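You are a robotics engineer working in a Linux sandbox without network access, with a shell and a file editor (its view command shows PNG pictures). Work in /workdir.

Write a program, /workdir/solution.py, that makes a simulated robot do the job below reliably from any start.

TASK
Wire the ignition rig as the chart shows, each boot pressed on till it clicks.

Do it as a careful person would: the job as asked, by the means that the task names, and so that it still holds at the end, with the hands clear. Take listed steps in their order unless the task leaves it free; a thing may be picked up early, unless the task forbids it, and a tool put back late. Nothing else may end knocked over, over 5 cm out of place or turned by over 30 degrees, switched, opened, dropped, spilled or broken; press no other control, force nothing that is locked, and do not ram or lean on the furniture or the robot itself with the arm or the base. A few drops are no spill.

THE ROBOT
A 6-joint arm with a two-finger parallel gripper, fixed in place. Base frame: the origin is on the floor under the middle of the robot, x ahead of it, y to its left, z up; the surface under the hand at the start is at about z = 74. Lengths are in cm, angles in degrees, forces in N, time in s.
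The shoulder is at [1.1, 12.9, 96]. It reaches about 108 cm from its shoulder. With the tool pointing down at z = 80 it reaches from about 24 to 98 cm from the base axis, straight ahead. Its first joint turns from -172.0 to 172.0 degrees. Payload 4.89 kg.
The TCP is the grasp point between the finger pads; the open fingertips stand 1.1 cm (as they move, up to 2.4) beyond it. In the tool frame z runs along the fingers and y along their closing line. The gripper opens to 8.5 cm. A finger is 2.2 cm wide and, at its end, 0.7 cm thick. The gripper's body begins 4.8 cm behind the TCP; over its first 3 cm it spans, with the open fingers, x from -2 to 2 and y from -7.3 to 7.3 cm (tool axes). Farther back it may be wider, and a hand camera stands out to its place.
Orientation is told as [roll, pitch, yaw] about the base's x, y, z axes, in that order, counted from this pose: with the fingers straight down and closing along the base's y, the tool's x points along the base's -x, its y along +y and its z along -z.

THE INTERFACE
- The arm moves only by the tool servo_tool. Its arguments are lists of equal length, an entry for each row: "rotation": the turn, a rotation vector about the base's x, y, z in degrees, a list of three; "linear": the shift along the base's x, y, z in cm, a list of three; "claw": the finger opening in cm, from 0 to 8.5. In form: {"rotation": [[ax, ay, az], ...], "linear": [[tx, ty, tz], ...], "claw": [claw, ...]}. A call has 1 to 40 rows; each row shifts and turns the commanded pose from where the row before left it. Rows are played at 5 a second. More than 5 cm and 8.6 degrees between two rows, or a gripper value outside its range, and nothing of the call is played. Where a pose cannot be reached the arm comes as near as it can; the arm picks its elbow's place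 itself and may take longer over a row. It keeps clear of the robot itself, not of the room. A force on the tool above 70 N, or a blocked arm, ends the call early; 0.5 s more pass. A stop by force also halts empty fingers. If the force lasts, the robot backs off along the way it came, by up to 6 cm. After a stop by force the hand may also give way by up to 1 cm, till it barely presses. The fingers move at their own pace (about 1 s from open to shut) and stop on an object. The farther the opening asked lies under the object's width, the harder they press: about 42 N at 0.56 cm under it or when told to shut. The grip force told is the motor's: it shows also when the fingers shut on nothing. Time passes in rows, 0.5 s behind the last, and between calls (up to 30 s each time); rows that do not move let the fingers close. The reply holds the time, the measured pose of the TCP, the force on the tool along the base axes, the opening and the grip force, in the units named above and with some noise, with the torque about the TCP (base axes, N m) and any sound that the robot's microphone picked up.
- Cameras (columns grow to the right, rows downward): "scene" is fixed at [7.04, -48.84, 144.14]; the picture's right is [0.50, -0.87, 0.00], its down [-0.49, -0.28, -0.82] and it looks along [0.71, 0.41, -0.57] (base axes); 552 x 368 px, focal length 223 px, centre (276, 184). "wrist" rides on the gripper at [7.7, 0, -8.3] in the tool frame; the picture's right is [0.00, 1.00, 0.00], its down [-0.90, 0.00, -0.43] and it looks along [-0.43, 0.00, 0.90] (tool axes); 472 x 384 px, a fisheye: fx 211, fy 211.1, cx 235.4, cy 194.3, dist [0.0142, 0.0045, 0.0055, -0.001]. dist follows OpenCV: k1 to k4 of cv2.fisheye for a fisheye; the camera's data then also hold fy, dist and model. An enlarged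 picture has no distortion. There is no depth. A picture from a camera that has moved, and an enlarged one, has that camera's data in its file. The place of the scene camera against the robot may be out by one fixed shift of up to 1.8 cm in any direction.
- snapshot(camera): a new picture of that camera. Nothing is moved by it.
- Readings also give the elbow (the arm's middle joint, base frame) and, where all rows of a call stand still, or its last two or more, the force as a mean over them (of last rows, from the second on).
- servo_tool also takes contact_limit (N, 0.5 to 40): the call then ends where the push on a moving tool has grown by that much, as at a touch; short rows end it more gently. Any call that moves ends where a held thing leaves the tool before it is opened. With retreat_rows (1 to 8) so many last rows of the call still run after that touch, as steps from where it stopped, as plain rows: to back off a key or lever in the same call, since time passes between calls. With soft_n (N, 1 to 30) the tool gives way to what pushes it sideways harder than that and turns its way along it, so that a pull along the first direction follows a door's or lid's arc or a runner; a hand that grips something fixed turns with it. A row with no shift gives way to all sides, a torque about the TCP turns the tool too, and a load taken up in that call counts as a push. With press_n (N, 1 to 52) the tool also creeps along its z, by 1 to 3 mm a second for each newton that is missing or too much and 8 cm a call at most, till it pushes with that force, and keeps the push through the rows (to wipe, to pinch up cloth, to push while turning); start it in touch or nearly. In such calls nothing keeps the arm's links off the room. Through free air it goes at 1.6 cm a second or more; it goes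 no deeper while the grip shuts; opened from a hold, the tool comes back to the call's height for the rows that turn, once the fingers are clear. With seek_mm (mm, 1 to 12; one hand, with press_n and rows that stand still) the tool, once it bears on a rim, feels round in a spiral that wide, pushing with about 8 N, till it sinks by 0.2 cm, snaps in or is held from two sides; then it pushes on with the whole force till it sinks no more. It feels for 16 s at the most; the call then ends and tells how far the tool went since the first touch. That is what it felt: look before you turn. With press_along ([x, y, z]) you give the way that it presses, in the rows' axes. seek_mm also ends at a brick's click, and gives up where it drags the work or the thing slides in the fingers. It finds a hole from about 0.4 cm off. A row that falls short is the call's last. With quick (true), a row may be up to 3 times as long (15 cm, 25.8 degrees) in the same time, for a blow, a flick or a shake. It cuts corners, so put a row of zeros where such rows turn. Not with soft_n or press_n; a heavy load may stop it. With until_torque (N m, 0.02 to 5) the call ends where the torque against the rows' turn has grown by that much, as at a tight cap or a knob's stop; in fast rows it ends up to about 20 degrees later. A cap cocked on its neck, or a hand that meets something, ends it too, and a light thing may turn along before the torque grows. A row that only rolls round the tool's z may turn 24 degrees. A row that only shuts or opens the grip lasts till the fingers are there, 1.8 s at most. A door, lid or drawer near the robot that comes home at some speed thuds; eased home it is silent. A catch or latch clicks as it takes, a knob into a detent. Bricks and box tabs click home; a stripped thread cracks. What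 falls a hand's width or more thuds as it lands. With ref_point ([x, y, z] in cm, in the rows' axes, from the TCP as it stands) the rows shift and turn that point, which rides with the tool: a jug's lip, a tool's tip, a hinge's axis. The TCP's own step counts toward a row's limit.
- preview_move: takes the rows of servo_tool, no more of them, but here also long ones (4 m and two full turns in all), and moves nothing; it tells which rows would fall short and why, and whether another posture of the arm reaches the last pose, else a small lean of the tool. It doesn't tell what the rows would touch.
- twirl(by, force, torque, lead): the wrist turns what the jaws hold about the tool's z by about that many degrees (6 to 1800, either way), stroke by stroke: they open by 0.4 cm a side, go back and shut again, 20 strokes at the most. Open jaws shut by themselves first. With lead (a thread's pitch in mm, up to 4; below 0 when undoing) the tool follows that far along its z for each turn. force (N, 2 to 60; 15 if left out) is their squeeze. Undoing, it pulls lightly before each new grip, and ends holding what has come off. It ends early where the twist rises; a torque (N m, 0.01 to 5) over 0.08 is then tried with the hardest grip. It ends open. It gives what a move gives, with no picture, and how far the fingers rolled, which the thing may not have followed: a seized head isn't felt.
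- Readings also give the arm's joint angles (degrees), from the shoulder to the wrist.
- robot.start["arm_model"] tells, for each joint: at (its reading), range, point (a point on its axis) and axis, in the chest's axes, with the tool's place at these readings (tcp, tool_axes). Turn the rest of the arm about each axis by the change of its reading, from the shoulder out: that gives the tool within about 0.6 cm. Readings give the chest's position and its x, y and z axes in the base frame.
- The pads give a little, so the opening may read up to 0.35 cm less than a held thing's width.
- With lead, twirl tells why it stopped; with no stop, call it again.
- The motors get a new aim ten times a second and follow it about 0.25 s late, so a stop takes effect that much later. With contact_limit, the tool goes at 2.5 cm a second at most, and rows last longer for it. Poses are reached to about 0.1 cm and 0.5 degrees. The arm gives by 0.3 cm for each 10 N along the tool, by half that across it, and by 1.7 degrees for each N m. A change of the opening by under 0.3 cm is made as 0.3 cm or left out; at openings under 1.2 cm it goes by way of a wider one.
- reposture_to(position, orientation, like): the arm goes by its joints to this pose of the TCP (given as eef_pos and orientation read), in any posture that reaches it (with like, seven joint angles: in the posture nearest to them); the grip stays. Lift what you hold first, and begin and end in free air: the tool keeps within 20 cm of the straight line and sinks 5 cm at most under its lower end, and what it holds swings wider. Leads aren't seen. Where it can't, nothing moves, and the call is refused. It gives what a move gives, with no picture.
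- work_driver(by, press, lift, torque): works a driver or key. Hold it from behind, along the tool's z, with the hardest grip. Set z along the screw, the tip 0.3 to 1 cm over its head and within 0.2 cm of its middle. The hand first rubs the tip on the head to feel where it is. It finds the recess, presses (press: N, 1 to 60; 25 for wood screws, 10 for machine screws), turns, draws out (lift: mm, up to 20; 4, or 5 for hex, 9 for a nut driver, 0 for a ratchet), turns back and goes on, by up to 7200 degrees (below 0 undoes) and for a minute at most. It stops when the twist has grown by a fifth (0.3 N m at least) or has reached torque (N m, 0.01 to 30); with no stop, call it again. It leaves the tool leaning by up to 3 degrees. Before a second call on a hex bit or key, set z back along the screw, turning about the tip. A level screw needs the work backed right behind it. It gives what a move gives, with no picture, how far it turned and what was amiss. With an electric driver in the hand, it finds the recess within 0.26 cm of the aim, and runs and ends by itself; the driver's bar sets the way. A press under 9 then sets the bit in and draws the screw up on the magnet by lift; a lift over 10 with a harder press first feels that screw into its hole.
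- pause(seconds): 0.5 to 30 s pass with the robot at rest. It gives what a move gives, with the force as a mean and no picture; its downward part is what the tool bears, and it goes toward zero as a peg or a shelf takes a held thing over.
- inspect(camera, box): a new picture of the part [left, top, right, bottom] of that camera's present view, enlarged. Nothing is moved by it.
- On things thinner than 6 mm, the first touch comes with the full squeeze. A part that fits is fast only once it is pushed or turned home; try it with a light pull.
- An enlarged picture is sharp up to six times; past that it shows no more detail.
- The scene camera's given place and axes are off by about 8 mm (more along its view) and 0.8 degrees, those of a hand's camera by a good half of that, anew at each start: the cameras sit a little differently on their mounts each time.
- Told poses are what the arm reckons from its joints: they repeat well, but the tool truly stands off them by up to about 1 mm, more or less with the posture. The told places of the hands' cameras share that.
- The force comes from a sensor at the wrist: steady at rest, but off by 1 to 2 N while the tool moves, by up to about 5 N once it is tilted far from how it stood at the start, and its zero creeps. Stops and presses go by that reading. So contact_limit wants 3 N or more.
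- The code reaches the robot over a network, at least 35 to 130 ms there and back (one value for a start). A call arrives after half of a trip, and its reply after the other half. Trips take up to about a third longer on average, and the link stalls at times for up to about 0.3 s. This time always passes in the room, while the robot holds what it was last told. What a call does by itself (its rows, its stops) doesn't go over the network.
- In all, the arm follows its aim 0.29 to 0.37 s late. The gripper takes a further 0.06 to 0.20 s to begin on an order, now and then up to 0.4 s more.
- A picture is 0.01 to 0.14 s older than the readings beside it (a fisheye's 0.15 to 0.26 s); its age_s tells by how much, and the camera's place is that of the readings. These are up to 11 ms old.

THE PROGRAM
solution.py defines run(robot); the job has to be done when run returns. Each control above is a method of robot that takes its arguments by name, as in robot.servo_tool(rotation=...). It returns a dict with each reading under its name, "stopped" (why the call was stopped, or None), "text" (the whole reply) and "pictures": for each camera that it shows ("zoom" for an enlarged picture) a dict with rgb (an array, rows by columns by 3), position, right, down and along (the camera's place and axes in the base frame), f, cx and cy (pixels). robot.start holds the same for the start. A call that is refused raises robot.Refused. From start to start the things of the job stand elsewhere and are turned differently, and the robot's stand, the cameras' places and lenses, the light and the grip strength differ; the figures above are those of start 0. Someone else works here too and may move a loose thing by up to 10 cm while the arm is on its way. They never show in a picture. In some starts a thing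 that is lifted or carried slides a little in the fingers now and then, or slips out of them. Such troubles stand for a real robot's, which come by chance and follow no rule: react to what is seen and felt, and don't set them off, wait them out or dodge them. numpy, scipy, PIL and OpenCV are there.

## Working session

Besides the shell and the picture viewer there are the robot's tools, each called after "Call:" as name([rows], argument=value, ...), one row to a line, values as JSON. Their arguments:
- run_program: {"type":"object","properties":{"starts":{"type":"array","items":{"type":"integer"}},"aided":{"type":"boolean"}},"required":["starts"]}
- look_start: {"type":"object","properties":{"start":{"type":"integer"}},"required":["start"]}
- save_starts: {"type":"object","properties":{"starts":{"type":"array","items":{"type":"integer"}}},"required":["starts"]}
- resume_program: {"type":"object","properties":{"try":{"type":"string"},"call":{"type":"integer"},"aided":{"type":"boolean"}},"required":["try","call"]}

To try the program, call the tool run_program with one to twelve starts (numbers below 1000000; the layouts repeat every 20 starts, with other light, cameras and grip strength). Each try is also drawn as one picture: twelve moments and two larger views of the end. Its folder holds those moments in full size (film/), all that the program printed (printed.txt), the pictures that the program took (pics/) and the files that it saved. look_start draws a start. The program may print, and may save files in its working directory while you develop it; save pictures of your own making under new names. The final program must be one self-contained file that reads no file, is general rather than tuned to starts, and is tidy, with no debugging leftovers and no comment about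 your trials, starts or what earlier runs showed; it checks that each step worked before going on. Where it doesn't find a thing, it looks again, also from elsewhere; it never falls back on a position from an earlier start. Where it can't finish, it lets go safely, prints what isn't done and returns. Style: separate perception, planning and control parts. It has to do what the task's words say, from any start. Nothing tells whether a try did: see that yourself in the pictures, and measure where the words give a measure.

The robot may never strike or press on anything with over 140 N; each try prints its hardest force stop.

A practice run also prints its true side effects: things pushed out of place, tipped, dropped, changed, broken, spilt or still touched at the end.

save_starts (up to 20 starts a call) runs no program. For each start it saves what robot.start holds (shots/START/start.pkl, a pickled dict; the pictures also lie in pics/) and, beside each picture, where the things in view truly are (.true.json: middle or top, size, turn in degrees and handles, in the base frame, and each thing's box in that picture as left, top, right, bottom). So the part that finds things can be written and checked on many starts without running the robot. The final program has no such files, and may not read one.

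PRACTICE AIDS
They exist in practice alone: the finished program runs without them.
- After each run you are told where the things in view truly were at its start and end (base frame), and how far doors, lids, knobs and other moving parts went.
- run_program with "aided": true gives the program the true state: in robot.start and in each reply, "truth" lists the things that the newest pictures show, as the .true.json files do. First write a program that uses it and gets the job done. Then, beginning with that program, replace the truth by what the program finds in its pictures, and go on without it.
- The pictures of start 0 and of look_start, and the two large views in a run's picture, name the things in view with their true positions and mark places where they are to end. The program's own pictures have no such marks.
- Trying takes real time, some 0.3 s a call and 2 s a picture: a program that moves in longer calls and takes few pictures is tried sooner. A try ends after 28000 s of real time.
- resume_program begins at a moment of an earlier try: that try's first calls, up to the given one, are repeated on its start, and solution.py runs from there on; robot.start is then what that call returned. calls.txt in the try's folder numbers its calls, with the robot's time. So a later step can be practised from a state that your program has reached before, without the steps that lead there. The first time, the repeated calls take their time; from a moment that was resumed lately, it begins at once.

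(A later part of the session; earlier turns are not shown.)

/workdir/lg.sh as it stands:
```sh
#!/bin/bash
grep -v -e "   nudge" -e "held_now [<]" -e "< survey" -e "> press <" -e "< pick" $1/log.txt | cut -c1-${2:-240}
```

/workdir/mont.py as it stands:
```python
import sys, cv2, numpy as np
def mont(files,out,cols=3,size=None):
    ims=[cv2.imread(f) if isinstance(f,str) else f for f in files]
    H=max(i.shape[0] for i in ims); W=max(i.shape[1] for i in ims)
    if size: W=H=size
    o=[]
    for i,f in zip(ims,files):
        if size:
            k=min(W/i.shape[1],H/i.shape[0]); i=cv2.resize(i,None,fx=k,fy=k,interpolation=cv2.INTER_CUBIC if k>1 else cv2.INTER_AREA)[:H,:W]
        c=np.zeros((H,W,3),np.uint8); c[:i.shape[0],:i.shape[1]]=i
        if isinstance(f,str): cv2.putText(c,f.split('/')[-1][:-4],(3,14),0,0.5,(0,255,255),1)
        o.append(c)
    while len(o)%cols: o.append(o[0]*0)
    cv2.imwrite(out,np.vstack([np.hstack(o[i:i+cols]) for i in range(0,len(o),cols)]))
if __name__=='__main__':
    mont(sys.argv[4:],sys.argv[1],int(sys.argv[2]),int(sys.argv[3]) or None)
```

```bash
cd /workdir && R=runs/012_start5; ./lg.sh $R | sed -n '16,44p'; grep nudge $R/log.txt | sed -n '15,50p' | cut -c1-100; python3 dv.py 4 480 $(ls $R/find_boots* | tail -1) $(ls $R/boot_in* | tail -n +4 | head -5)
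```

```text
[71] > fit_second_end red plug 1 rear left tower [66.12 -6.6  80.53]
[71] > survey [66.12 -6.6  80.53] 12 55 [0, 50, -50, 90, -90, 25, -25, 125, -125] 27 8
[80] < find_boots [<red short mid [65.94 -6.28 80.47] ax [ 0.09  0.18 -0.98] s 0.89>, <red long mid [68.61 -3.61 83.28] ax [ 0.01  0.01 -1.  ] s 0.75>] 2.5s
[80] > pick Scene <red short mid [65.94 -6.28 80.47] ax [ 0.09  0.18 -0.98] s 0.89> [68.57 -3.65 85.17]
[89] < boot_in_hand <red short mid [-0.25  0.    2.03] ax [0.51 0.   0.86] s 0.65> 0.2s
[92] < boot_in_hand <red short mid [-0.34 -0.    1.73] ax [ 0.3  -0.    0.95] s 0.67> 0.2s
[92] plan2 P([64.9 -7.2 81.8] h30 z[ 0.48  0.39 -0.79]) P([ 58.3 -16.8  87.4] h40 z[ 0.23  0.19 -0.95]) top 13.9 side [17, 18, 14]
[93] > press_on <red short mid [-0.34 -0.    1.73] ax [ 0.3  -0.    0.95] s 0.67> rear left tower
[95] < boot_in_hand <red short mid [-0.31 -0.    1.82] ax [ 0.31 -0.    0.95] s 0.73> 0.2s
[108] < press False 0.0s
[111] < boot_in_hand <red short mid [-0.33  0.    1.76] ax [0.37 0.   0.93] s 0.66> 0.2s
[128] < press False 0.0s
[131] < boot_in_hand <red short mid [-0.3   0.    1.85] ax [0.15 0.   0.99] s 0.59> 0.2s
[146]    reply servo_tool stopped in row 3: the force on the tool passed its limit at 70 N (the readings are from after the stop); the commanded pose is now the measured one None [0.2, 0.2, 2.6]
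[150] < press False 0.0s
[153] < boot_in_hand <red short mid [-0.28 -0.    1.97] ax [ 0.25 -0.    0.97] s 0.55> 0.2s
[177] < press False 0.1s
[180] < boot_in_hand <red short mid [-0.28  0.    1.99] ax [ 0.25 -0.    0.97] s 0.62> 0.2s
[195] < press False 0.0s
[196] ! press_on the boot did not click onto the rear left tower
[196] ! fit_second_end the boot did not click onto the rear left tower
[196] ~~^^
  File "solution.py", line 1314, in work
    self.fit_second_end(colour, first, second, self.fit_first_end(colour, first, second))
    ~~~~~~~~~~~~~~~~~~~^^^^^^^^^^^^^^^^^^^^^^^^^^^^^^^^^^^^^^^^^^^^^^^^^^^^^^^^^^^^^^^^^^
  File "solution.py", line 1344, in g
    try: r = f(*a, **k)
             ~^^^^^^^^^
  File "solution.py", line 1307, in fit_second_end
[100]      nudge [-0.04 -0.   -0.25] at [ 58.23 -16.84  85.67] F [-0.8  1.6 12.8] op 1.89
[101]      nudge [-0.03  0.02 -0.25] at [ 58.2  -16.77  85.32] F [ 2.4  1.  11.4] op 1.89
[102]      nudge [ 0.01  0.01 -0.25] at [ 58.2  -16.8   85.26] F [ 0.4  3.  15.8] op 1.89
[103]      nudge [-0.02  0.04 -0.25] at [ 58.18 -16.8   85.21] F [-2.1  1.8 21.9] op 1.89
[104]      nudge [-0.05  0.02 -0.25] at [ 58.16 -16.79  85.2 ] F [-0.6  1.6 26.3] op 1.89
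[105]      nudge [-0.03  0.02  0.69] at [ 58.17 -16.78  85.22] F [ 2.6 -0.9  9.9] op 1.89
[106]      nudge [ 0.01 -0.01  0.24] at [ 58.18 -16.77  85.24] F [ 4.  -1.8  4.8] op 1.89
[107]      nudge [ 0.03 -0.02  0.09] at [ 58.18 -16.76  85.25] F [ 4.7 -1.9  2.2] op 1.89
[108]      nudge [ 0.03 -0.02  0.02] at [ 58.19 -16.77  85.25] F [ 1.3 -1.   2. ] op 1.89
[116]      nudge [ 0.    0.   -0.25] at [ 58.45 -16.63  85.68] F [ 0.5 -0.2  1.6] op 1.89
[117]      nudge [-0.01  0.   -0.25] at [ 58.43 -16.68  85.62] F [0.5 0.3 6.6] op 1.89
[118]      nudge [-0.01  0.01 -0.25] at [ 58.43 -16.69  85.61] F [-0.2  0.8 11.1] op 1.89
[119]      nudge [-0.02  0.02 -0.25] at [ 58.53 -16.63  85.39] F [ 2.5  3.6 13.8] op 1.89
[120]      nudge [ 0.02  0.05 -0.25] at [ 58.55 -16.57  85.27] F [ 1.7  3.4 16.2] op 1.84
[121]      nudge [ 0.01  0.05 -0.25] at [ 58.54 -16.52  85.  ] F [ 2.3  4.  15.7] op 1.84
[122]      nudge [ 0.01  0.05 -0.25] at [ 58.54 -16.51  84.97] F [ 1.   4.6 20. ] op 1.84
[123]      nudge [-0.    0.06 -0.25] at [ 58.55 -16.48  84.95] F [-0.5  3.5 24.3] op 1.84
[124]      nudge [-0.02  0.05  0.65] at [ 58.56 -16.45  84.94] F [ 2.3  0.6 10.6] op 1.84
[125]      nudge [0.01 0.01 0.27] at [ 58.57 -16.45  84.95] F [ 3.8 -0.8  3.5] op 1.84
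[126]      nudge [ 0.03 -0.    0.07] at [ 58.57 -16.45  84.95] F [ 3.7 -0.9  3.4] op 1.84
[127]      nudge [ 0.03 -0.    0.06] at [ 58.57 -16.44  84.95] F [ 4.1 -1.6  0.8] op 1.84
[128]      nudge [ 0.03 -0.01 -0.01] at [ 58.57 -16.44  84.95] F [ 4.4 -1.4  1.1] op 1.84
[136]      nudge [ 0.    0.   -0.25] at [ 58.33 -16.8   86.29] F [ 0.   0.9 17.9] op 1.84
[137]      nudge [-0.01  0.01 -0.25] at [ 58.32 -16.8   86.27] F [ 1.9  1.3 24.4] op 1.84
[138]      nudge [ 0.01  0.02 -0.25] at [ 58.41 -16.75  86.16] F [ 3.   3.  27.6] op 1.84
[139]      nudge [ 0.02  0.04 -0.25] at [ 58.66 -16.59  85.84] F [ 9.5  5.8 25.6] op 1.84
[140]      nudge [ 0.1   0.07 -0.25] at [ 58.48 -16.7   85.58] F [ 0.4  1.3 24.7] op 1.84
[141]      nudge [-0.01  0.02 -0.25] at [ 58.64 -16.76  85.2 ] F [ 6.2 -0.4 21.7] op 1.89
[142]      nudge [ 0.06 -0.   -0.25] at [ 58.73 -16.71  84.96] F [ 6.7  1.1 21.9] op 1.89
[143]      nudge [ 0.07  0.02 -0.25] at [ 58.73 -16.69  84.94] F [ 5.7  0.6 27.8] op 1.89
[144]      nudge [ 0.06  0.01 -0.25] at [ 58.75 -16.69  84.93] F [ 1.4  1.7 32.9] op 1.89
[145]      nudge [ 0.    0.02 -0.25] at [ 58.75 -16.7   84.92] F [ 0.2  2.5 38. ] op 1.89
[146]      nudge [-0.01  0.03 -0.25] at [ 58.81 -16.69  84.57] F [0.2 0.2 2.6] op 1.89
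[147]      nudge [-0.01  0.   -0.29] at [ 58.82 -16.7   84.56] F [-3.6  1.7 10.1] op 1.89
[148]      nudge [-0.06  0.02 -0.08] at [ 58.81 -16.7   84.56] F [-1.5  1.5 11.8] op 1.89
[149]      nudge [-0.03  0.02 -0.03] at [ 58.81 -16.7   84.56] F [-1.4  1.4 11.7] op 1.89
```

View /workdir/v/a.png

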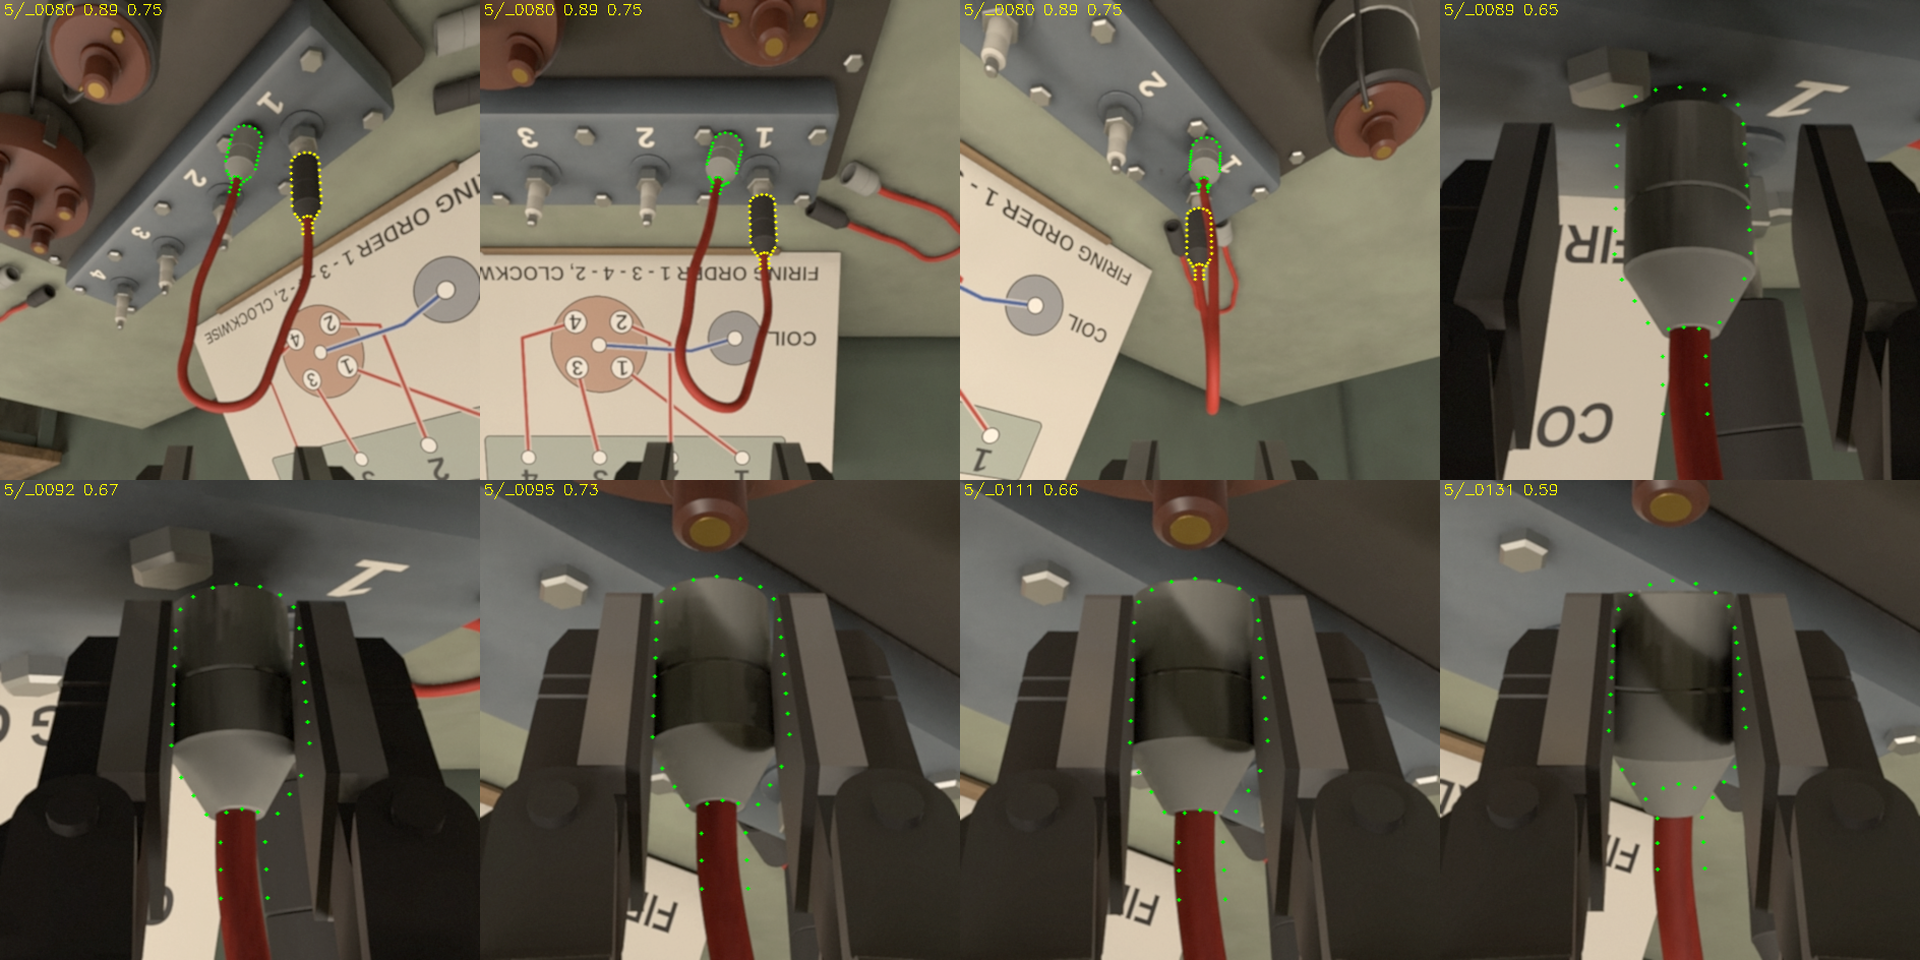

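```bash
cd /workdir && ls && wc -l src/*.py dev_log.py && cat src/a_geometry.py
```

```text
ba0.py
ba1.py
build.sh
core.py
dev_log.py
dev_metro.py
dv.py
e0.npy
lg.sh
lib0.py
log.txt
mont.py
ortho.py
pics
runs
shots
solution.py
src
start0
t1.py
t10.py
t11.py
t12.py
t13.py
t14.py
t15.py
t16.py
t2.py
t3.py
t4.py
t5.py
t6.py
t7.py
t8.py
t9.py
v
  226 src/a_geometry.py
  483 src/b_perception.py
  329 src/c_planning.py
  107 src/d_control.py
  174 src/e_job.py
   73 dev_log.py
 1392 total
"""Wire the ignition rig as its chart shows, pressing each boot on till it clicks.

A lead is picked up by one boot with a slanted hand, turned upright and pressed
on.  It keeps its U shape, so its other boot then hangs beside the first; that
one is found, taken and pressed on in turn.

Lengths are in cm, angles in degrees, forces in N.
"""
from dataclasses import dataclass, replace
from functools import cached_property
from itertools import combinations, islice, product

import cv2
import numpy as np
from scipy.optimize import least_squares, linear_sum_assignment
from scipy.spatial import cKDTree
from scipy.spatial.transform import Rotation

# =============================================================================
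# Geometry and the shapes of the parts
# =============================================================================

UP = np.array([0.0, 0.0, 1.0])
TOOL_DOWN = np.diag([-1.0, 1.0, -1.0])
CAMERA_IN_TOOL = np.array([7.7, 0.0, -8.3])
TABLE_GUESS = 74.0
BRASS_RADIUS = 0.37
CABLE_RADIUS = 0.28
CABLE_LENGTH = 28.0


class Setback(Exception):
    """A step did not work; the job can go on after a new look."""


def unit(v):
    v = np.asarray(v, float)
    return v / np.maximum(np.linalg.norm(v, axis=-1, keepdims=True), 1e-9)


def turn(vector):
    """Rotation matrix of a rotation vector."""
    return Rotation.from_rotvec(vector, degrees=True).as_matrix()


def turn_of(matrix):
    """Rotation vector of a rotation matrix."""
    return Rotation.from_matrix(matrix).as_rotvec(degrees=True)


def bearing(angle):
    """Level unit vector at this angle from the x axis."""
    return np.array([np.cos(np.radians(angle)), np.sin(np.radians(angle)), 0.0])


def bearing_of(vector):
    return np.degrees(np.arctan2(vector[1], vector[0]))


def wrapped(angle):
    return (angle + 180) % 360 - 180


def angle_between(a, b):
    return np.degrees(np.arccos(np.clip(np.sum(unit(a) * unit(b), axis=-1), -1, 1)))


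def across(axis):
    """Two unit vectors square to an axis and to each other."""
    first = unit(np.cross(axis, UP if abs(axis[2]) < 0.9 else [1.0, 0.0, 0.0]))
    return first, np.cross(axis, first)


def aligning(a, b):
    """The shortest rotation that takes direction a to direction b."""
    return turn(unit(np.cross(a, b)) * angle_between(a, b))


def segment_distance(points, a, b):
    share = np.clip((points - a) @ (b - a) / np.sum((b - a) ** 2), 0, 1)
    return np.linalg.norm(points - a - share[..., None] * (b - a), axis=-1)


@dataclass(frozen=True, eq=False)
class Pose:
    """A place and three axes (the columns of a rotation) in the base frame."""
    at: np.ndarray
    axes: np.ndarray

    def to_world(self, points):
        return np.asarray(points) @ self.axes.T + self.at

    def to_local(self, points):
        return (np.asarray(points) - self.at) @ self.axes

    def shifted(self, by):
        return Pose(self.at + by, self.axes)

    def backed(self, distance):
        """This tool pose, drawn back along the fingers."""
        return self.shifted(-distance * self.axes[:, 2])


def tool_axes(heading, tilt):
    """Fingers leaning from straight down toward a heading, the camera trailing."""
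    return turn(UP * heading) @ turn([0, -tilt, 0]) @ TOOL_DOWN


@dataclass(frozen=True)
class BootShape:
    """A cone from the cable to the shoulder, then a grooved tube to the mouth."""
    name: str
    neck: float
    radius: float
    shoulder: float
    groove: float
    length: float


SHORT = BootShape("short", neck=0.39, radius=0.94, shoulder=0.9, groove=1.8, length=3.18)
LONG = BootShape("long", neck=0.39, radius=0.84, shoulder=0.9, groove=2.19, length=4.19)


@dataclass(frozen=True, eq=False)
class Boot:
    """The cable enters at `tip`; `axis` points from there to the mouth."""
    shape: BootShape
    colour: str
    tip: np.ndarray
    axis: np.ndarray
    support: float = 0.0

    @property
    def mouth(self):
        return self.tip + self.axis * self.shape.length

    @property
    def middle(self):
        return self.tip + self.axis * self.shape.length / 2

    def to_world(self, pose):
        return replace(self, tip=pose.to_world(self.tip), axis=pose.axes @ self.axis)

    def to_local(self, pose):
        return replace(self, tip=pose.to_local(self.tip), axis=self.axis @ pose.axes)

    def distance(self, points):
        """About how far points lie outside the boot."""
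        along = (points - self.tip) @ self.axis
        off = np.linalg.norm(points - self.tip - along[..., None] * self.axis, axis=-1)
        radius = np.interp(along, [0, self.shape.shoulder], [self.shape.neck, self.shape.radius])
        return outside(off - radius, np.abs(along - self.shape.length / 2) - self.shape.length / 2)


def outside(*excess):
    """Signed distance from a box or cylinder, given the excess over each extent."""
    excess = np.stack(excess, axis=-1)
    return np.linalg.norm(np.maximum(excess, 0), axis=-1) + np.minimum(excess.max(axis=-1), 0)


@dataclass(frozen=True, eq=False)
class Terminal:
    """An upright post that takes a boot; `depth` is how far a boot goes on."""
    name: str
    shape: BootShape
    top: np.ndarray
    depth: float

    @property
    def seat(self):
        return self.top - UP * self.depth

    def seated_boot(self, colour):
        return Boot(self.shape, colour, self.seat + UP * self.shape.length, -UP)


class Rig:
    """The rig.  Its frame stands on the table under the cap: x to the chart, y left."""

    TOWERS = {"rear left tower": (2.35, 2.35, 8.37), "rear right tower": (2.35, -2.35, 8.37),
              "front left tower": (-2.35, 2.35, 8.37), "front right tower": (-2.35, -2.35, 8.37),
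              "centre tower": (0.0, 0.0, 9.57), "coil": (-0.7, 14.0, 10.93)}
    PLUGS = {f"plug {n + 1}": (12.0, 14.9 - 7.6 * n, 9.1) for n in range(4)}
    PLATE = ((-7.0, -14.5, 0.0), (16.5, 21.5, 0.85))
    HEAD = ((7.7, -12.0, 0.0), (15.4, 19.0, 4.2))
    BOLTS = ([(x, y, 1.35) for x in (-5.8, 6.6) for y in (-13.2, 20.2)]
             + [(x, y, 4.75) for x in (9.0, 14.5) for y in (-11.2, -4.0, 3.5, 11.0, 18.2)])
    CAP_RADIUS, CAP_TOP, COIL_RADIUS, COIL_TOP = 4.5, 6.6, 2.6, 9.2
    CHART_FOOT, CHART_LEAN, CHART_SIZE = (25.7, 3.6, 0.0), 30.0, (41.5, 30.5)

    def __init__(self, origin, yaw):
        self.yaw = yaw
        self.frame = Pose(np.asarray(origin, float), turn(UP * yaw))
        self.table = self.frame.at[2]
        self.terminals = {name: Terminal(name, SHORT, self.frame.to_world(top), 1.4)
                          for name, top in self.TOWERS.items()}
        self.terminals.update({name: Terminal(name, LONG, self.frame.to_world(top), 2.0)
                               for name, top in self.PLUGS.items()})
        self.posts = np.array(
            [(0, 0, self.CAP_TOP, self.CAP_RADIUS), (-0.7, 14.0, self.COIL_TOP, self.COIL_RADIUS)]
            + [(x, y, z, 0.65) for x, y, z in self.TOWERS.values()]
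            + [(x, y, z - 1.45, 0.9) for x, y, z in self.TOWERS.values()]
            + [(x, y, z, 0.55) for x, y, z in self.PLUGS.values()]
            + [(x, y, z - 3.1, 0.95) for x, y, z in self.PLUGS.values()]
            + [(x, y, z, 0.6) for x, y, z in self.BOLTS])
        right, up = np.array([0.0, -1.0, 0.0]), turn([0, self.CHART_LEAN, 0]) @ UP
        self.chart = Pose(self.frame.to_world(self.CHART_FOOT),
                          self.frame.axes @ np.column_stack([right, up, np.cross(right, up)]))

    def distance(self, points):
        """How far points lie from the rig and the chart."""
        local = self.frame.to_local(points)
        gaps = [outside(*np.moveaxis(np.maximum(low - local, local - high), -1, 0))
                for low, high in (self.PLATE, self.HEAD)]
        off = np.linalg.norm(local[..., None, :2] - self.posts[:, :2], axis=-1) - self.posts[:, 3]
        gaps.append(outside(off, local[..., None, 2] - self.posts[:, 2]).min(axis=-1))
        x, y, z = np.moveaxis(self.chart.to_local(points), -1, 0)
        width, height = self.CHART_SIZE
        gaps.append(outside(np.abs(x) - width / 2 - 1, y - height - 1, z - 1, -z - 14))
        return np.min(gaps, axis=0)

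    def screens(self, points):
        """Which points lie in the chart, the cap, the coil or the room that fitted leads take up."""
        local = self.frame.to_local(points)
        bows = np.all((local > (-5, -9, 8)) & (local < (14, 17, 24)), axis=-1)
        return bows | (self.distance(points) < 0.6)
```

```bash
cd /workdir && cat src/b_perception.py
```

```text
# =============================================================================
# Perception
# =============================================================================

class View:
    """A picture with its camera; `mount` corrects the camera's told shift and turn."""

    def __init__(self, picture, mount):
        self.picture = picture
        self.rgb = picture["rgb"]
        told = np.column_stack([picture[key] for key in ("right", "down", "along")])
        self.camera = Pose(picture["position"] + told @ mount[:3], told @ turn(mount[3:]))
        self.centre = np.array([picture["cx"], picture["cy"]]) - 0.5
        self.focal = np.array([picture["f"], picture.get("fy", picture["f"])])
        self.fisheye = picture["dist"] if picture.get("model") == "fisheye" else None

    def _stretch(self, angle):
        return 1 + sum(k * angle ** (2 * n + 2) for n, k in enumerate(self.fisheye))

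    def project(self, points):
        local = self.camera.to_local(points)
        if self.fisheye is None:
            return self.centre + self.focal * local[..., :2] / np.maximum(local[..., 2:], 1e-3)
        off = np.maximum(np.linalg.norm(local[..., :2], axis=-1, keepdims=True), 1e-9)
        angle = np.arctan2(off, local[..., 2:])
        return self.centre + self.focal * local[..., :2] / off * angle * self._stretch(angle)

    def rays(self, pixels):
        flat = (np.asarray(pixels, float) - self.centre) / self.focal
        off = np.maximum(np.linalg.norm(flat, axis=-1, keepdims=True), 1e-9)
        angle = np.arctan(off)
        if self.fisheye is not None:
            for _ in range(6):
                angle = off / self._stretch(angle)
        return np.concatenate([flat / off * np.sin(angle), np.cos(angle)], axis=-1) @ self.camera.axes.T

    def scale(self, point):
        """Pixels to the cm at a point."""
        return self.focal[0] / max(self.camera.to_local(point)[2], 1.0)

    def shows(self, pixels, border=2):
        size = np.array(self.rgb.shape[1::-1])
        return np.all((pixels >= border) & (pixels <= size - 1 - border), axis=-1)

    def sample(self, image, pixels):
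        """Values of one of this view's images at pixels; zero outside."""
        flat = np.clip(pixels.reshape(-1, 2), -9, 9999).astype(np.float32)
        rows = np.pad(flat, ((0, -len(flat) % 1024), (0, 0))).reshape(-1, 1024, 2)
        values = cv2.remap(image, rows, None, cv2.INTER_LINEAR)
        return values.reshape(-1, *image.shape[2:])[:len(flat)].reshape(pixels.shape[:-1] + image.shape[2:])

    @cached_property
    def smooth(self):
        return cv2.GaussianBlur(self.rgb.astype(np.float32), (0, 0), 0.8) + 4

    @cached_property
    def tones(self):
        """The picture on a scale on which dark edges count nearly as much as bright ones."""
        return np.sqrt(self.smooth) * 8

    @cached_property
    def yellow(self):
        return self.smooth[..., 1] - self.smooth[..., 2]

    @cached_property
    def tints(self):
        """How red and how blue each pixel is, whatever its brightness."""
        red, green, blue = np.moveaxis(np.log(self.smooth), -1, 0)
        return {"red": red - green, "blue": blue - red}

    @cached_property
    def cables(self):
        """For each cable colour, how surely each pixel shows such a cable (0 to 1)."""
        red, green, blue = np.moveaxis(self.smooth, -1, 0)
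        return {"red": np.clip((self.tints["red"] - 0.55) / 0.3, 0, 1) * np.clip((red - green - 15) / 20, 0, 1),
                "blue": np.clip((self.tints["blue"] - 0.4) / 0.3, 0, 1) * np.clip((blue - red - 10) / 15, 0, 1)}


def disc_kernel(radius):
    n = int(radius)
    kernel = (np.hypot(*np.mgrid[-n:n + 1, -n:n + 1]) <= radius).astype(np.float32)
    return kernel / kernel.sum()


def grid(xs, ys, z):
    return np.stack(np.broadcast_arrays(xs[:, None], ys[None, :], z), axis=-1).astype(float)


# ---- The rig ----------------------------------------------------------------

def sight_rig(view):
    """The rig's rough place, from the red-brown cap and coil top; None if unseen."""
    step = 0.5
    points = grid(np.arange(20, 110, step), np.arange(-65, 65, step), TABLE_GUESS + 7.5)
    pixels = view.project(points)
    green, tint = view.sample(view.smooth[..., 1].copy(), pixels), view.sample(view.tints["red"], pixels)
    lit = green > 25
    brown = np.clip(tint - np.median(tint[lit]), 0, 0.3) * (green < 0.9 * np.median(green[lit]))
    caps = cv2.filter2D(brown, -1, disc_kernel(4.0 / step))
    cap = points.reshape(-1, 3)[caps.argmax()]
    coil_in_rig = np.array(Rig.TOWERS["coil"][:2])
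    ring = np.abs(np.linalg.norm(points - cap, axis=-1) - np.linalg.norm(coil_in_rig)) < 1.5
    coils = cv2.filter2D(brown, -1, disc_kernel(2.0 / step)) * ring
    if min(caps.max(), coils.max()) < 0.15:
        return None
    dx, dy, _ = points.reshape(-1, 3)[coils.argmax()] - cap
    yaw = np.degrees(np.arctan2(dy, dx) - np.arctan2(*coil_in_rig[::-1]))
    return Rig([cap[0], cap[1], TABLE_GUESS], yaw)


def yellow_spots(view, scale):
    """Pixels of the yellow spots that are about as large as a tower's brass top."""
    radius = BRASS_RADIUS * scale
    spots = cv2.GaussianBlur(view.yellow, (0, 0), 0.5 * radius) - cv2.GaussianBlur(view.yellow, (0, 0), 1.5 * radius)
    peaks = (spots >= cv2.dilate(spots, np.ones((int(3 * radius) | 1,) * 2))) & (spots > 0.25 * spots.max())
    return np.argwhere(peaks)[:, ::-1].astype(float)


def match_cap(view, rig, spots):
    """Pairs (tower number, pixel) for the cap, by the shift that lays its five towers on spots."""
    tops = rig.frame.to_world(list(Rig.TOWERS.values())[:5])
    expected, scale = view.project(tops), view.scale(tops[4])
    shifts = spots - expected[4]
    gaps = np.linalg.norm(expected[:, None] + shifts[:, None, None] - spots, axis=-1) / scale
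    costs = gaps.min(axis=2).max(axis=1) + (np.linalg.norm(shifts, axis=1) > 5 * scale)
    if not len(costs) or costs.min() > 1.0:
        return []
    return list(enumerate(spots[gaps[costs.argmin()].argmin(axis=1)]))


def brass_top(view, top):
    """The exact pixel of the brass disc that is expected at `top`; None if it does not show."""
    steps = np.linspace(-1.7, 1.7, 35) * BRASS_RADIUS
    offsets = grid(steps, steps, 0.0)
    off = np.linalg.norm(offsets, axis=-1) / BRASS_RADIUS
    for _ in range(6):
        pixels = view.project(top + offsets)
        patch = view.sample(view.yellow, pixels)
        low, high = np.median(patch[(off > 1.25) & (off < 1.6)]), np.median(patch[off < 0.6])
        weight = np.clip(2 * (patch - low) / max(high - low, 1.0) - 0.5, 1e-6, 1) * (off < 1.4)
        top = top + np.tensordot(weight, offsets, 2) / weight.sum()
    whole = view.shows(pixels).all() and 0.7 < weight.sum() / np.sum(off < 1) < 1.3
    return view.project(top) if whole and high - low > 10 else None


def calibrate(pictures, rig):
    """The rig's exact place and the camera's mount error, or None if the views disagree."""
    towers = np.array(list(Rig.TOWERS.values()))
    state = np.r_[np.zeros(6), rig.frame.at, rig.yaw]
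    views = [View(picture, state[:6]) for picture in pictures]
    scales = [view.scale(rig.frame.to_world(towers[4])) for view in views]
    matches = [match_cap(view, rig, yellow_spots(view, scale)) for view, scale in zip(views, scales)]

    def errors(x):
        tops = towers @ turn(UP * x[9]).T + x[6:9]
        misses = [(View(picture, x[:6]).project(tops)[[n for n, _ in pairs]] - [at for _, at in pairs]) / scale
                  for picture, pairs, scale in zip(pictures, matches, scales) if pairs]
        return np.concatenate([miss.ravel() for miss in misses] + [0.02 * x[:6]])

    for _ in range(3):
        if sum(len(pairs) >= 5 for pairs in matches) < 3:
            return None
        fit = least_squares(errors, state, loss="soft_l1", f_scale=0.02)
        state = fit.x
        rig = Rig(state[6:9], state[9])
        views = [View(picture, state[:6]) for picture in pictures]
        found = [[brass_top(view, top) for top in rig.frame.to_world(towers)] for view in views]
        matches = [[(n, at) for n, at in enumerate(row) if at is not None] for row in found]
    whole = sum(len(pairs) == len(towers) for pairs in matches)
    return (rig, state[:6]) if whole >= 2 and np.percentile(np.abs(fit.fun), 85) < 0.05 else None


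# ---- The chart --------------------------------------------------------------

def read_chart(view, rig):
    """For each plug the tower that the chart marks with its number; None if it is not legible."""
    step, shrink = 0.05, 0.68

    def patch(middle, half_width, half_height, step):
        points = grid(np.arange(-half_width, half_width, step), np.arange(-half_height, half_height, step), 0.0)
        return view.sample(view.smooth, view.project(rig.chart.to_world(points + [*middle, 0])))

    sheet = np.log(np.maximum(patch((0, 15), 20, 14, 0.2), 1))
    brown = sheet[..., 0] - sheet[..., 2]
    fill = cv2.filter2D(np.clip(brown - np.median(brown), 0, 0.3), -1, disc_kernel(4.9 / 0.2))
    cap = np.array(np.unravel_index(fill.argmax(), fill.shape)) * 0.2 + [-20, 1]
    towers = list(Rig.TOWERS)[:4]
    marks = [patch(cap + [-y, x], 1.3, 1.5, step * shrink)[..., 1].copy() for x, y, _ in map(Rig.TOWERS.get, towers)]
    likeness = []
    for _, y, _ in Rig.PLUGS.values():
        label = patch(cap + [-y, 14.3], 1.5, 1.4, step)[..., 1]
        ink = np.argwhere(label < (label.min() + np.median(label)) / 2)
        if len(ink) < 50:
            return None
        glyph = patch(cap + [-y, 14.3] + (ink.min(axis=0) + ink.max(axis=0)) / 2 * step - [1.5, 1.4], 1.0, 1.25, step)
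        likeness.append([cv2.matchTemplate(mark, glyph[..., 1].copy(), cv2.TM_CCOEFF_NORMED).max() for mark in marks])
    plugs, places = linear_sum_assignment(likeness, maximize=True)
    if np.array(likeness)[plugs, places].min() < 0.75:
        return None
    return {plug: towers[place] for plug, place in zip(Rig.PLUGS, places)}


# ---- Cables -----------------------------------------------------------------

def cable_ends(view, colour, scale):
    """Pixels at which a cable of this colour stops."""
    shrink = min(1.0, 6 / (2 * CABLE_RADIUS * scale))
    mask = cv2.resize(view.cables[colour], None, fx=shrink, fy=shrink, interpolation=cv2.INTER_AREA)
    width = 2 * CABLE_RADIUS * scale * shrink
    n = int(2.6 * width) + 1
    v, u = np.mgrid[-n:n + 1, -n:n + 1]
    ends = np.zeros_like(mask)

    def cover(along, side, first, last, half_width):
        inside = np.minimum(np.minimum(along - first * width, last * width - along), half_width * width - np.abs(side))
        kernel = np.clip(inside + 0.5, 0, 1).astype(np.float32)
        return cv2.filter2D(mask, -1, kernel / kernel.sum())

    for angle in np.radians(np.arange(0, 360, 15)):
        frame = u * np.cos(angle) + v * np.sin(angle), v * np.cos(angle) - u * np.sin(angle)
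        near, far, ahead = cover(*frame, -0.9, 0, 0.4), cover(*frame, -2.4, -1.5, 0.3), cover(*frame, 0, 1.2, 1.1)
        ends = np.maximum(ends, np.minimum(near, 1.4 * far) - 2.2 * ahead)
    peaks = (ends >= cv2.dilate(ends, np.ones((int(width) | 1,) * 2))) & (ends > 0.45)
    return (np.argwhere(peaks)[:, ::-1] + 0.5) / shrink - 0.5


def crossing(view_a, pixels_a, view_b, pixels_b, slack):
    """Points at which rays of one view pass rays of another within `slack`."""
    a, b = view_a.rays(pixels_a)[:, None], view_b.rays(pixels_b)[None]
    base, cosine = view_b.camera.at - view_a.camera.at, np.sum(a * b, axis=-1)
    along_a = (a @ base - cosine * (b @ base)) / np.maximum(1 - cosine ** 2, 1e-6)
    along_b = along_a * cosine - b @ base
    on_a, on_b = view_a.camera.at + along_a[..., None] * a, view_b.camera.at + along_b[..., None] * b
    return ((on_a + on_b) / 2)[np.linalg.norm(on_a - on_b, axis=-1) < slack]


def cable_cloud(views, colour, low, high):
    """Points between two heights that all the views, at least three, show as cable."""
    clouds = []
    for view in views[:2]:
        mask = (view.cables[colour] > 0.5).astype(np.uint8)
        depth = cv2.distanceTransform(mask, cv2.DIST_L2, 3)
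        spine = np.argwhere((depth > 1.5) & (depth >= cv2.dilate(depth, np.ones((3, 3))) - 0.5))[:, ::-1]
        rays = view.rays(spine[::3])
        rays = rays[rays[:, 2] < -0.2]
        if not len(rays):
            continue
        heights = np.arange(low, high, 0.15) - view.camera.at[2]
        points = view.camera.at + rays[:, None] * (heights / rays[:, 2:])[..., None]
        votes, seen = 0, 0
        for other in views:
            pixels = other.project(points)
            votes = votes + other.sample(cv2.GaussianBlur(other.cables[colour], (0, 0), 2), pixels)
            seen = seen + other.shows(pixels)
        merit = np.where(seen >= 3, votes / np.maximum(seen, 1), 0)
        best = merit.max(axis=1, keepdims=True)
        near = (merit > best - 0.05) & (np.abs(np.arange(len(heights)) - merit.argmax(axis=1)[:, None]) < 6)
        clouds.append(((points * near[..., None]).sum(axis=1) / near.sum(axis=1)[:, None])[best[:, 0] > 0.82])
    cloud = np.concatenate(clouds + [np.zeros((0, 3))])
    cloud = cloud[np.unique(np.round(cloud / 0.3), axis=0, return_index=True)[1]]
    return cloud[cKDTree(cloud).query_ball_point(cloud, 0.9, return_length=True) >= 4]


# ---- Boots ------------------------------------------------------------------

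def outline(boot, eye, count=7):
    """Points on the boot's visible edges with their tangents, in the boot's own terms.

    A point is (distance from the tip, radius, angle from the side that faces
    the eye); the last column tells whether its edge runs round the boot.
    """
    shape = boot.shape
    to_eye = eye - boot.middle
    ahead = to_eye @ boot.axis
    aside = max(np.linalg.norm(to_eye - ahead * boot.axis), 1e-3)
    flare = (shape.radius - shape.neck) / shape.shoulder
    rows = []

    def flanks(first, last, start_radius, slope, n):
        for along in np.linspace(first, last, n):
            radius = start_radius + slope * along
            cosine = (radius + slope * (ahead + shape.length / 2 - along)) / aside
            if abs(cosine) < 0.9:
                rows.extend((along, radius, side * np.arccos(cosine), slope, 0) for side in (-1, 1))

    def ring(along, radius, first, last, n):
        rows.extend((along, radius, angle, 0, 1) for angle in np.radians(np.linspace(first, last, n)))

    flanks(shape.shoulder + 0.15, shape.length - 0.15, shape.radius, 0, count)
    flanks(0.15, shape.shoulder - 0.15, shape.neck, flare, count // 2)
    flanks(-1.0, -0.3 - max(0.0, ahead / aside) * shape.radius * 0.5, CABLE_RADIUS, 0, count // 2)
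    ring(shape.length, shape.radius, -65, 65, count)
    if ahead > 0.3 * aside:
        ring(shape.length, shape.radius, 115, 245, count)
    if ahead < 0.3 * aside:
        ring(0, CABLE_RADIUS, -45, 45, 3)
    if -ahead * flare > 1.3 * aside:
        ring(shape.shoulder, shape.radius, 100, 150, count // 2)
        ring(shape.shoulder, shape.radius, 210, 260, count // 2)
    return np.array(rows)


def outline_points(boot, eye, rows):
    """The places and tangents in space of the rows of an outline."""
    along, radius, angle, slope, is_ring = (column[:, None] for column in rows.T)
    side = unit(np.cross(boot.axis, eye - boot.middle))
    front = np.cross(side, boot.axis)
    outward = front * np.cos(angle) + side * np.sin(angle)
    tangents = np.where(is_ring, np.cross(boot.axis, outward), boot.axis + slope * outward)
    return boot.tip + along * boot.axis + radius * outward, tangents


def edges_near(view, boot, rows, reach):
    """For each outline point: the best edge pixel within `reach`, the normal and the edge's strength."""
    points, tangents = outline_points(boot, view.camera.at, rows)
    pixels, scale = view.project(points), view.scale(boot.middle)
    along = unit(view.project(points + 0.02 * tangents) - pixels)
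    normals = along[:, ::-1] * [1, -1]
    span = max(2.0, reach * scale)
    steps = np.arange(-np.ceil(span) - 2, np.ceil(span) + 2.1, 0.5)
    spread = np.linspace(-1, 1, 3) * max(1.5, 0.06 * scale)
    lines = (pixels[:, None, None] + steps[:, None, None] * normals[:, None, None]
             + spread[:, None] * along[:, None, None])
    tones = view.sample(view.tones, lines).mean(axis=2)
    slopes = np.linalg.norm(tones[:, 4:] - tones[:, :-4], axis=-1) / 2
    steps = steps[2:-2]
    inner = slopes[:, 1:-1]
    crests = (inner >= slopes[:, :-2]) & (inner >= slopes[:, 2:])
    merit = np.sqrt(inner) * crests * np.exp(-0.5 * (steps[1:-1] / span) ** 2)
    best, each = merit.argmax(axis=1) + 1, np.arange(len(rows))
    before, peak, after = slopes[each, best - 1], slopes[each, best], slopes[each, best + 1]
    offset = steps[best] + 0.25 * np.clip((after - before) / np.maximum(2 * peak - before - after, 1e-6), -1, 1)
    seen = view.shows(lines[:, [0, -1], 1]).all(axis=1)
    strength = np.clip(peak / 2.0 - 0.3, 0, 1) * (merit.max(axis=1) > 0)
    return pixels + offset[:, None] * normals, normals, np.where(seen, strength, np.nan)


def nudged(boot, change):
    """The boot shifted by change[:3] and swung about its middle by change[3:] (cm at its ends)."""
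    axis = unit(boot.axis + change[3:] @ np.array(across(boot.axis)) / (boot.shape.length / 2))
    return replace(boot, tip=boot.middle + change[:3] - axis * boot.shape.length / 2, axis=axis)


def fit_boot(views, boot, reaches=(0.35, 0.25, 0.15, 0.1, 0.06, 0.06), leash=None):
    """The boot moved so that its outline lies on edges in the views.

    `leash(boot)` gives further errors that are to stay small, for what a
    single view leaves open.  The result's support is the share of its outline
    that lies on an edge; of several views the worst is left out.
    """
    for reach in reaches:
        found = []
        for view in views:
            rows = outline(boot, view.camera.at)
            found.append((view, rows, *edges_near(view, boot, rows, reach)))

        def misses(trial):
            return np.concatenate([
                np.sum((view.project(outline_points(trial, view.camera.at, rows)[0]) - edges) * normals, axis=1)
                / view.scale(boot.middle) for view, rows, edges, normals, _ in found])

        def errors(change):
            trial = nudged(boot, change)
            return np.r_[misses(trial), leash(trial) if leash else []]

        strength = np.concatenate([row[-1] for row in found])
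        start = errors(np.zeros(5))
        slopes = np.column_stack([(errors(1e-3 * step) - start) / 1e-3 for step in np.eye(5)])
        change, weights = np.zeros(5), np.ones(len(start))
        for _ in range(6):
            left = (start + slopes @ change)[:len(strength)]
            weights[:len(strength)] = np.nan_to_num(strength) / (1 + (left / (0.3 * reach)) ** 2)
            weighted = slopes.T * weights
            change = -np.linalg.solve(weighted @ slopes + 0.02 * np.eye(5), weighted @ start)
        boot = nudged(boot, change)
    slack = max(0.035, 1.0 / np.mean([view.scale(boot.middle) for view in views]))
    on_edge = np.split(strength * (np.abs(misses(boot)) < slack), np.cumsum([len(row[1]) for row in found])[:-1])
    shares = sorted(np.nansum(part) / max(np.isfinite(part).sum(), 0.7 * len(part)) for part in on_edge)
    return replace(boot, support=float(np.mean(shares[1:] if len(shares) > 2 else shares)))


def cable_behind(views, colour, tip, axes):
    """For each axis, how well the views show cable behind the tip and none ahead of it."""
    merit, seen = 0.0, 0
    for view in views:
        if view.shows(view.project(tip)):
            soft = cv2.GaussianBlur(view.cables[colour], (0, 0), 0.12 * view.scale(tip))
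            line = view.sample(soft, view.project(tip + axes[:, None] * np.array(
                [-1.8, -1.4, -1.0, -0.6, 1.0, 1.6, 2.2])[:, None]))
            merit, seen = merit + line[:, :4].mean(axis=1) - line[:, 4:].mean(axis=1), seen + 1
    return merit / max(seen, 2) * np.ones(len(axes))


def directions(count):
    """Unit vectors spread evenly over the sphere."""
    n = np.arange(count) + 0.5
    z, angle = 1 - 2 * n / count, np.pi * (1 + 5 ** 0.5) * n
    return np.column_stack([np.sqrt(1 - z * z) * np.cos(angle), np.sqrt(1 - z * z) * np.sin(angle), z])


def boots_at(views, colour, tip):
    """The boots of each shape that fit best on a cable's end."""
    axes = directions(1500)
    merit = cable_behind(views, colour, tip, axes)
    if merit.max() < 0.5:
        return []
    good = merit > merit.max() - 0.04
    axis = unit(axes[good].mean(axis=0))
    shapes = (SHORT, LONG) if colour == "red" else (SHORT,)
    return [fit_boot(views, Boot(shape, colour, tip, axis)) for shape in shapes]


def find_boots(views, centre, radius, rig, colours=("red", "blue")):
    """All boots that the views show within a radius of a point."""
    fits = []
    for colour in colours:
        ends = [(view, cable_ends(view, colour, view.scale(centre))) for view in views]
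        tips = np.concatenate([crossing(*a, *b, 0.3) for a, b in combinations(ends, 2)])
        tips = tips[(np.linalg.norm(tips - centre, axis=1) < radius) & (tips[:, 2] > rig.table)]
        tips = tips[rig.distance(tips) > -0.7]
        while len(tips):
            near = np.linalg.norm(tips[:, None] - tips[None], axis=-1) < 0.45
            group = near[near.sum(axis=1).argmax()]
            fits += boots_at(views, colour, tips[group].mean(axis=0))
            tips = tips[~group]
    boots = []
    for boot in sorted(fits, key=lambda fit: -fit.support):
        real = boot.support > 0.5 and cable_behind(views, boot.colour, boot.tip, boot.axis[None])[0] > 0.4
        if real and all(other.distance(boot.middle) > 0.2 for other in boots):
            boots.append(boot)
    return boots


def boot_in_hand(view, tool, expected):
    """The boot between the fingers, in the tool's frame, searched for around where it was.

    One view tells little about depth, so the boot is taken to have slid along
    its axis rather than across it.
    """
    outward = np.cross([0, 1, 0], expected.axis)

    def leash(boot):
        local = boot.to_local(tool)
        return [0.1 * local.middle[1], local.axis[1], 1.5 * (local.middle - expected.middle) @ outward]

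    def fit(slide, swing, reaches):
        axis = turn([0, swing, 0]) @ expected.axis
        tip = expected.middle + slide * expected.axis - axis * expected.shape.length / 2
        return fit_boot([view], replace(expected, tip=tip, axis=axis).to_world(tool), reaches, leash).to_local(tool)

    best = fit(0, 0, (0.15, 0.1, 0.06, 0.06))
    if best.support < 0.7:
        others = [fit(slide, swing, (0.3, 0.2, 0.1, 0.06, 0.06))
                  for slide in np.arange(-1.5, 1.6, 0.5) for swing in (-12, 0, 12)]
        best = max([best] + others, key=lambda boot: boot.support - 0.05 * np.linalg.norm(boot.middle - expected.middle))
    return centred(best)


def centred(held):
    """A boot in the tool's frame, set midway between the pads."""
    return replace(held, tip=held.tip * [1, 0, 1], axis=unit(held.axis * [1, 0, 1]))


# ---- Leads ------------------------------------------------------------------

def lead_patches(view, rig):
    """(colour, points) for each patch of cable that lies on the table in an overview."""
    step = 0.4
    points = grid(np.arange(15, 110, step), np.arange(-75, 65, step), rig.table + CABLE_RADIUS)
    pixels = view.project(points)
    patches = []
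    for colour, tint in view.tints.items():
        tint, bright = view.sample(tint, pixels), view.sample(view.smooth, pixels).max(axis=-1) > 40
        thin = cv2.morphologyEx(np.maximum(tint, np.median(tint[bright])), cv2.MORPH_TOPHAT, np.ones((7, 7)))
        lit = (thin > 0.25) & bright & view.shows(pixels, 8)
        spots = points[lit]
        lines = spots[:, None] + unit(view.camera.at - spots)[:, None] * np.arange(2.0, 45, 1.0)[:, None]
        lit[lit] = ~rig.screens(lines).any(axis=1)
        count, labels = cv2.connectedComponents(cv2.dilate(lit.astype(np.uint8), np.ones((3, 3))))
        patches += [(colour, points[lit & (labels == label)]) for label in range(1, count)]
    return [(colour, patch) for colour, patch in patches if len(patch) * step ** 2 > 4]
```

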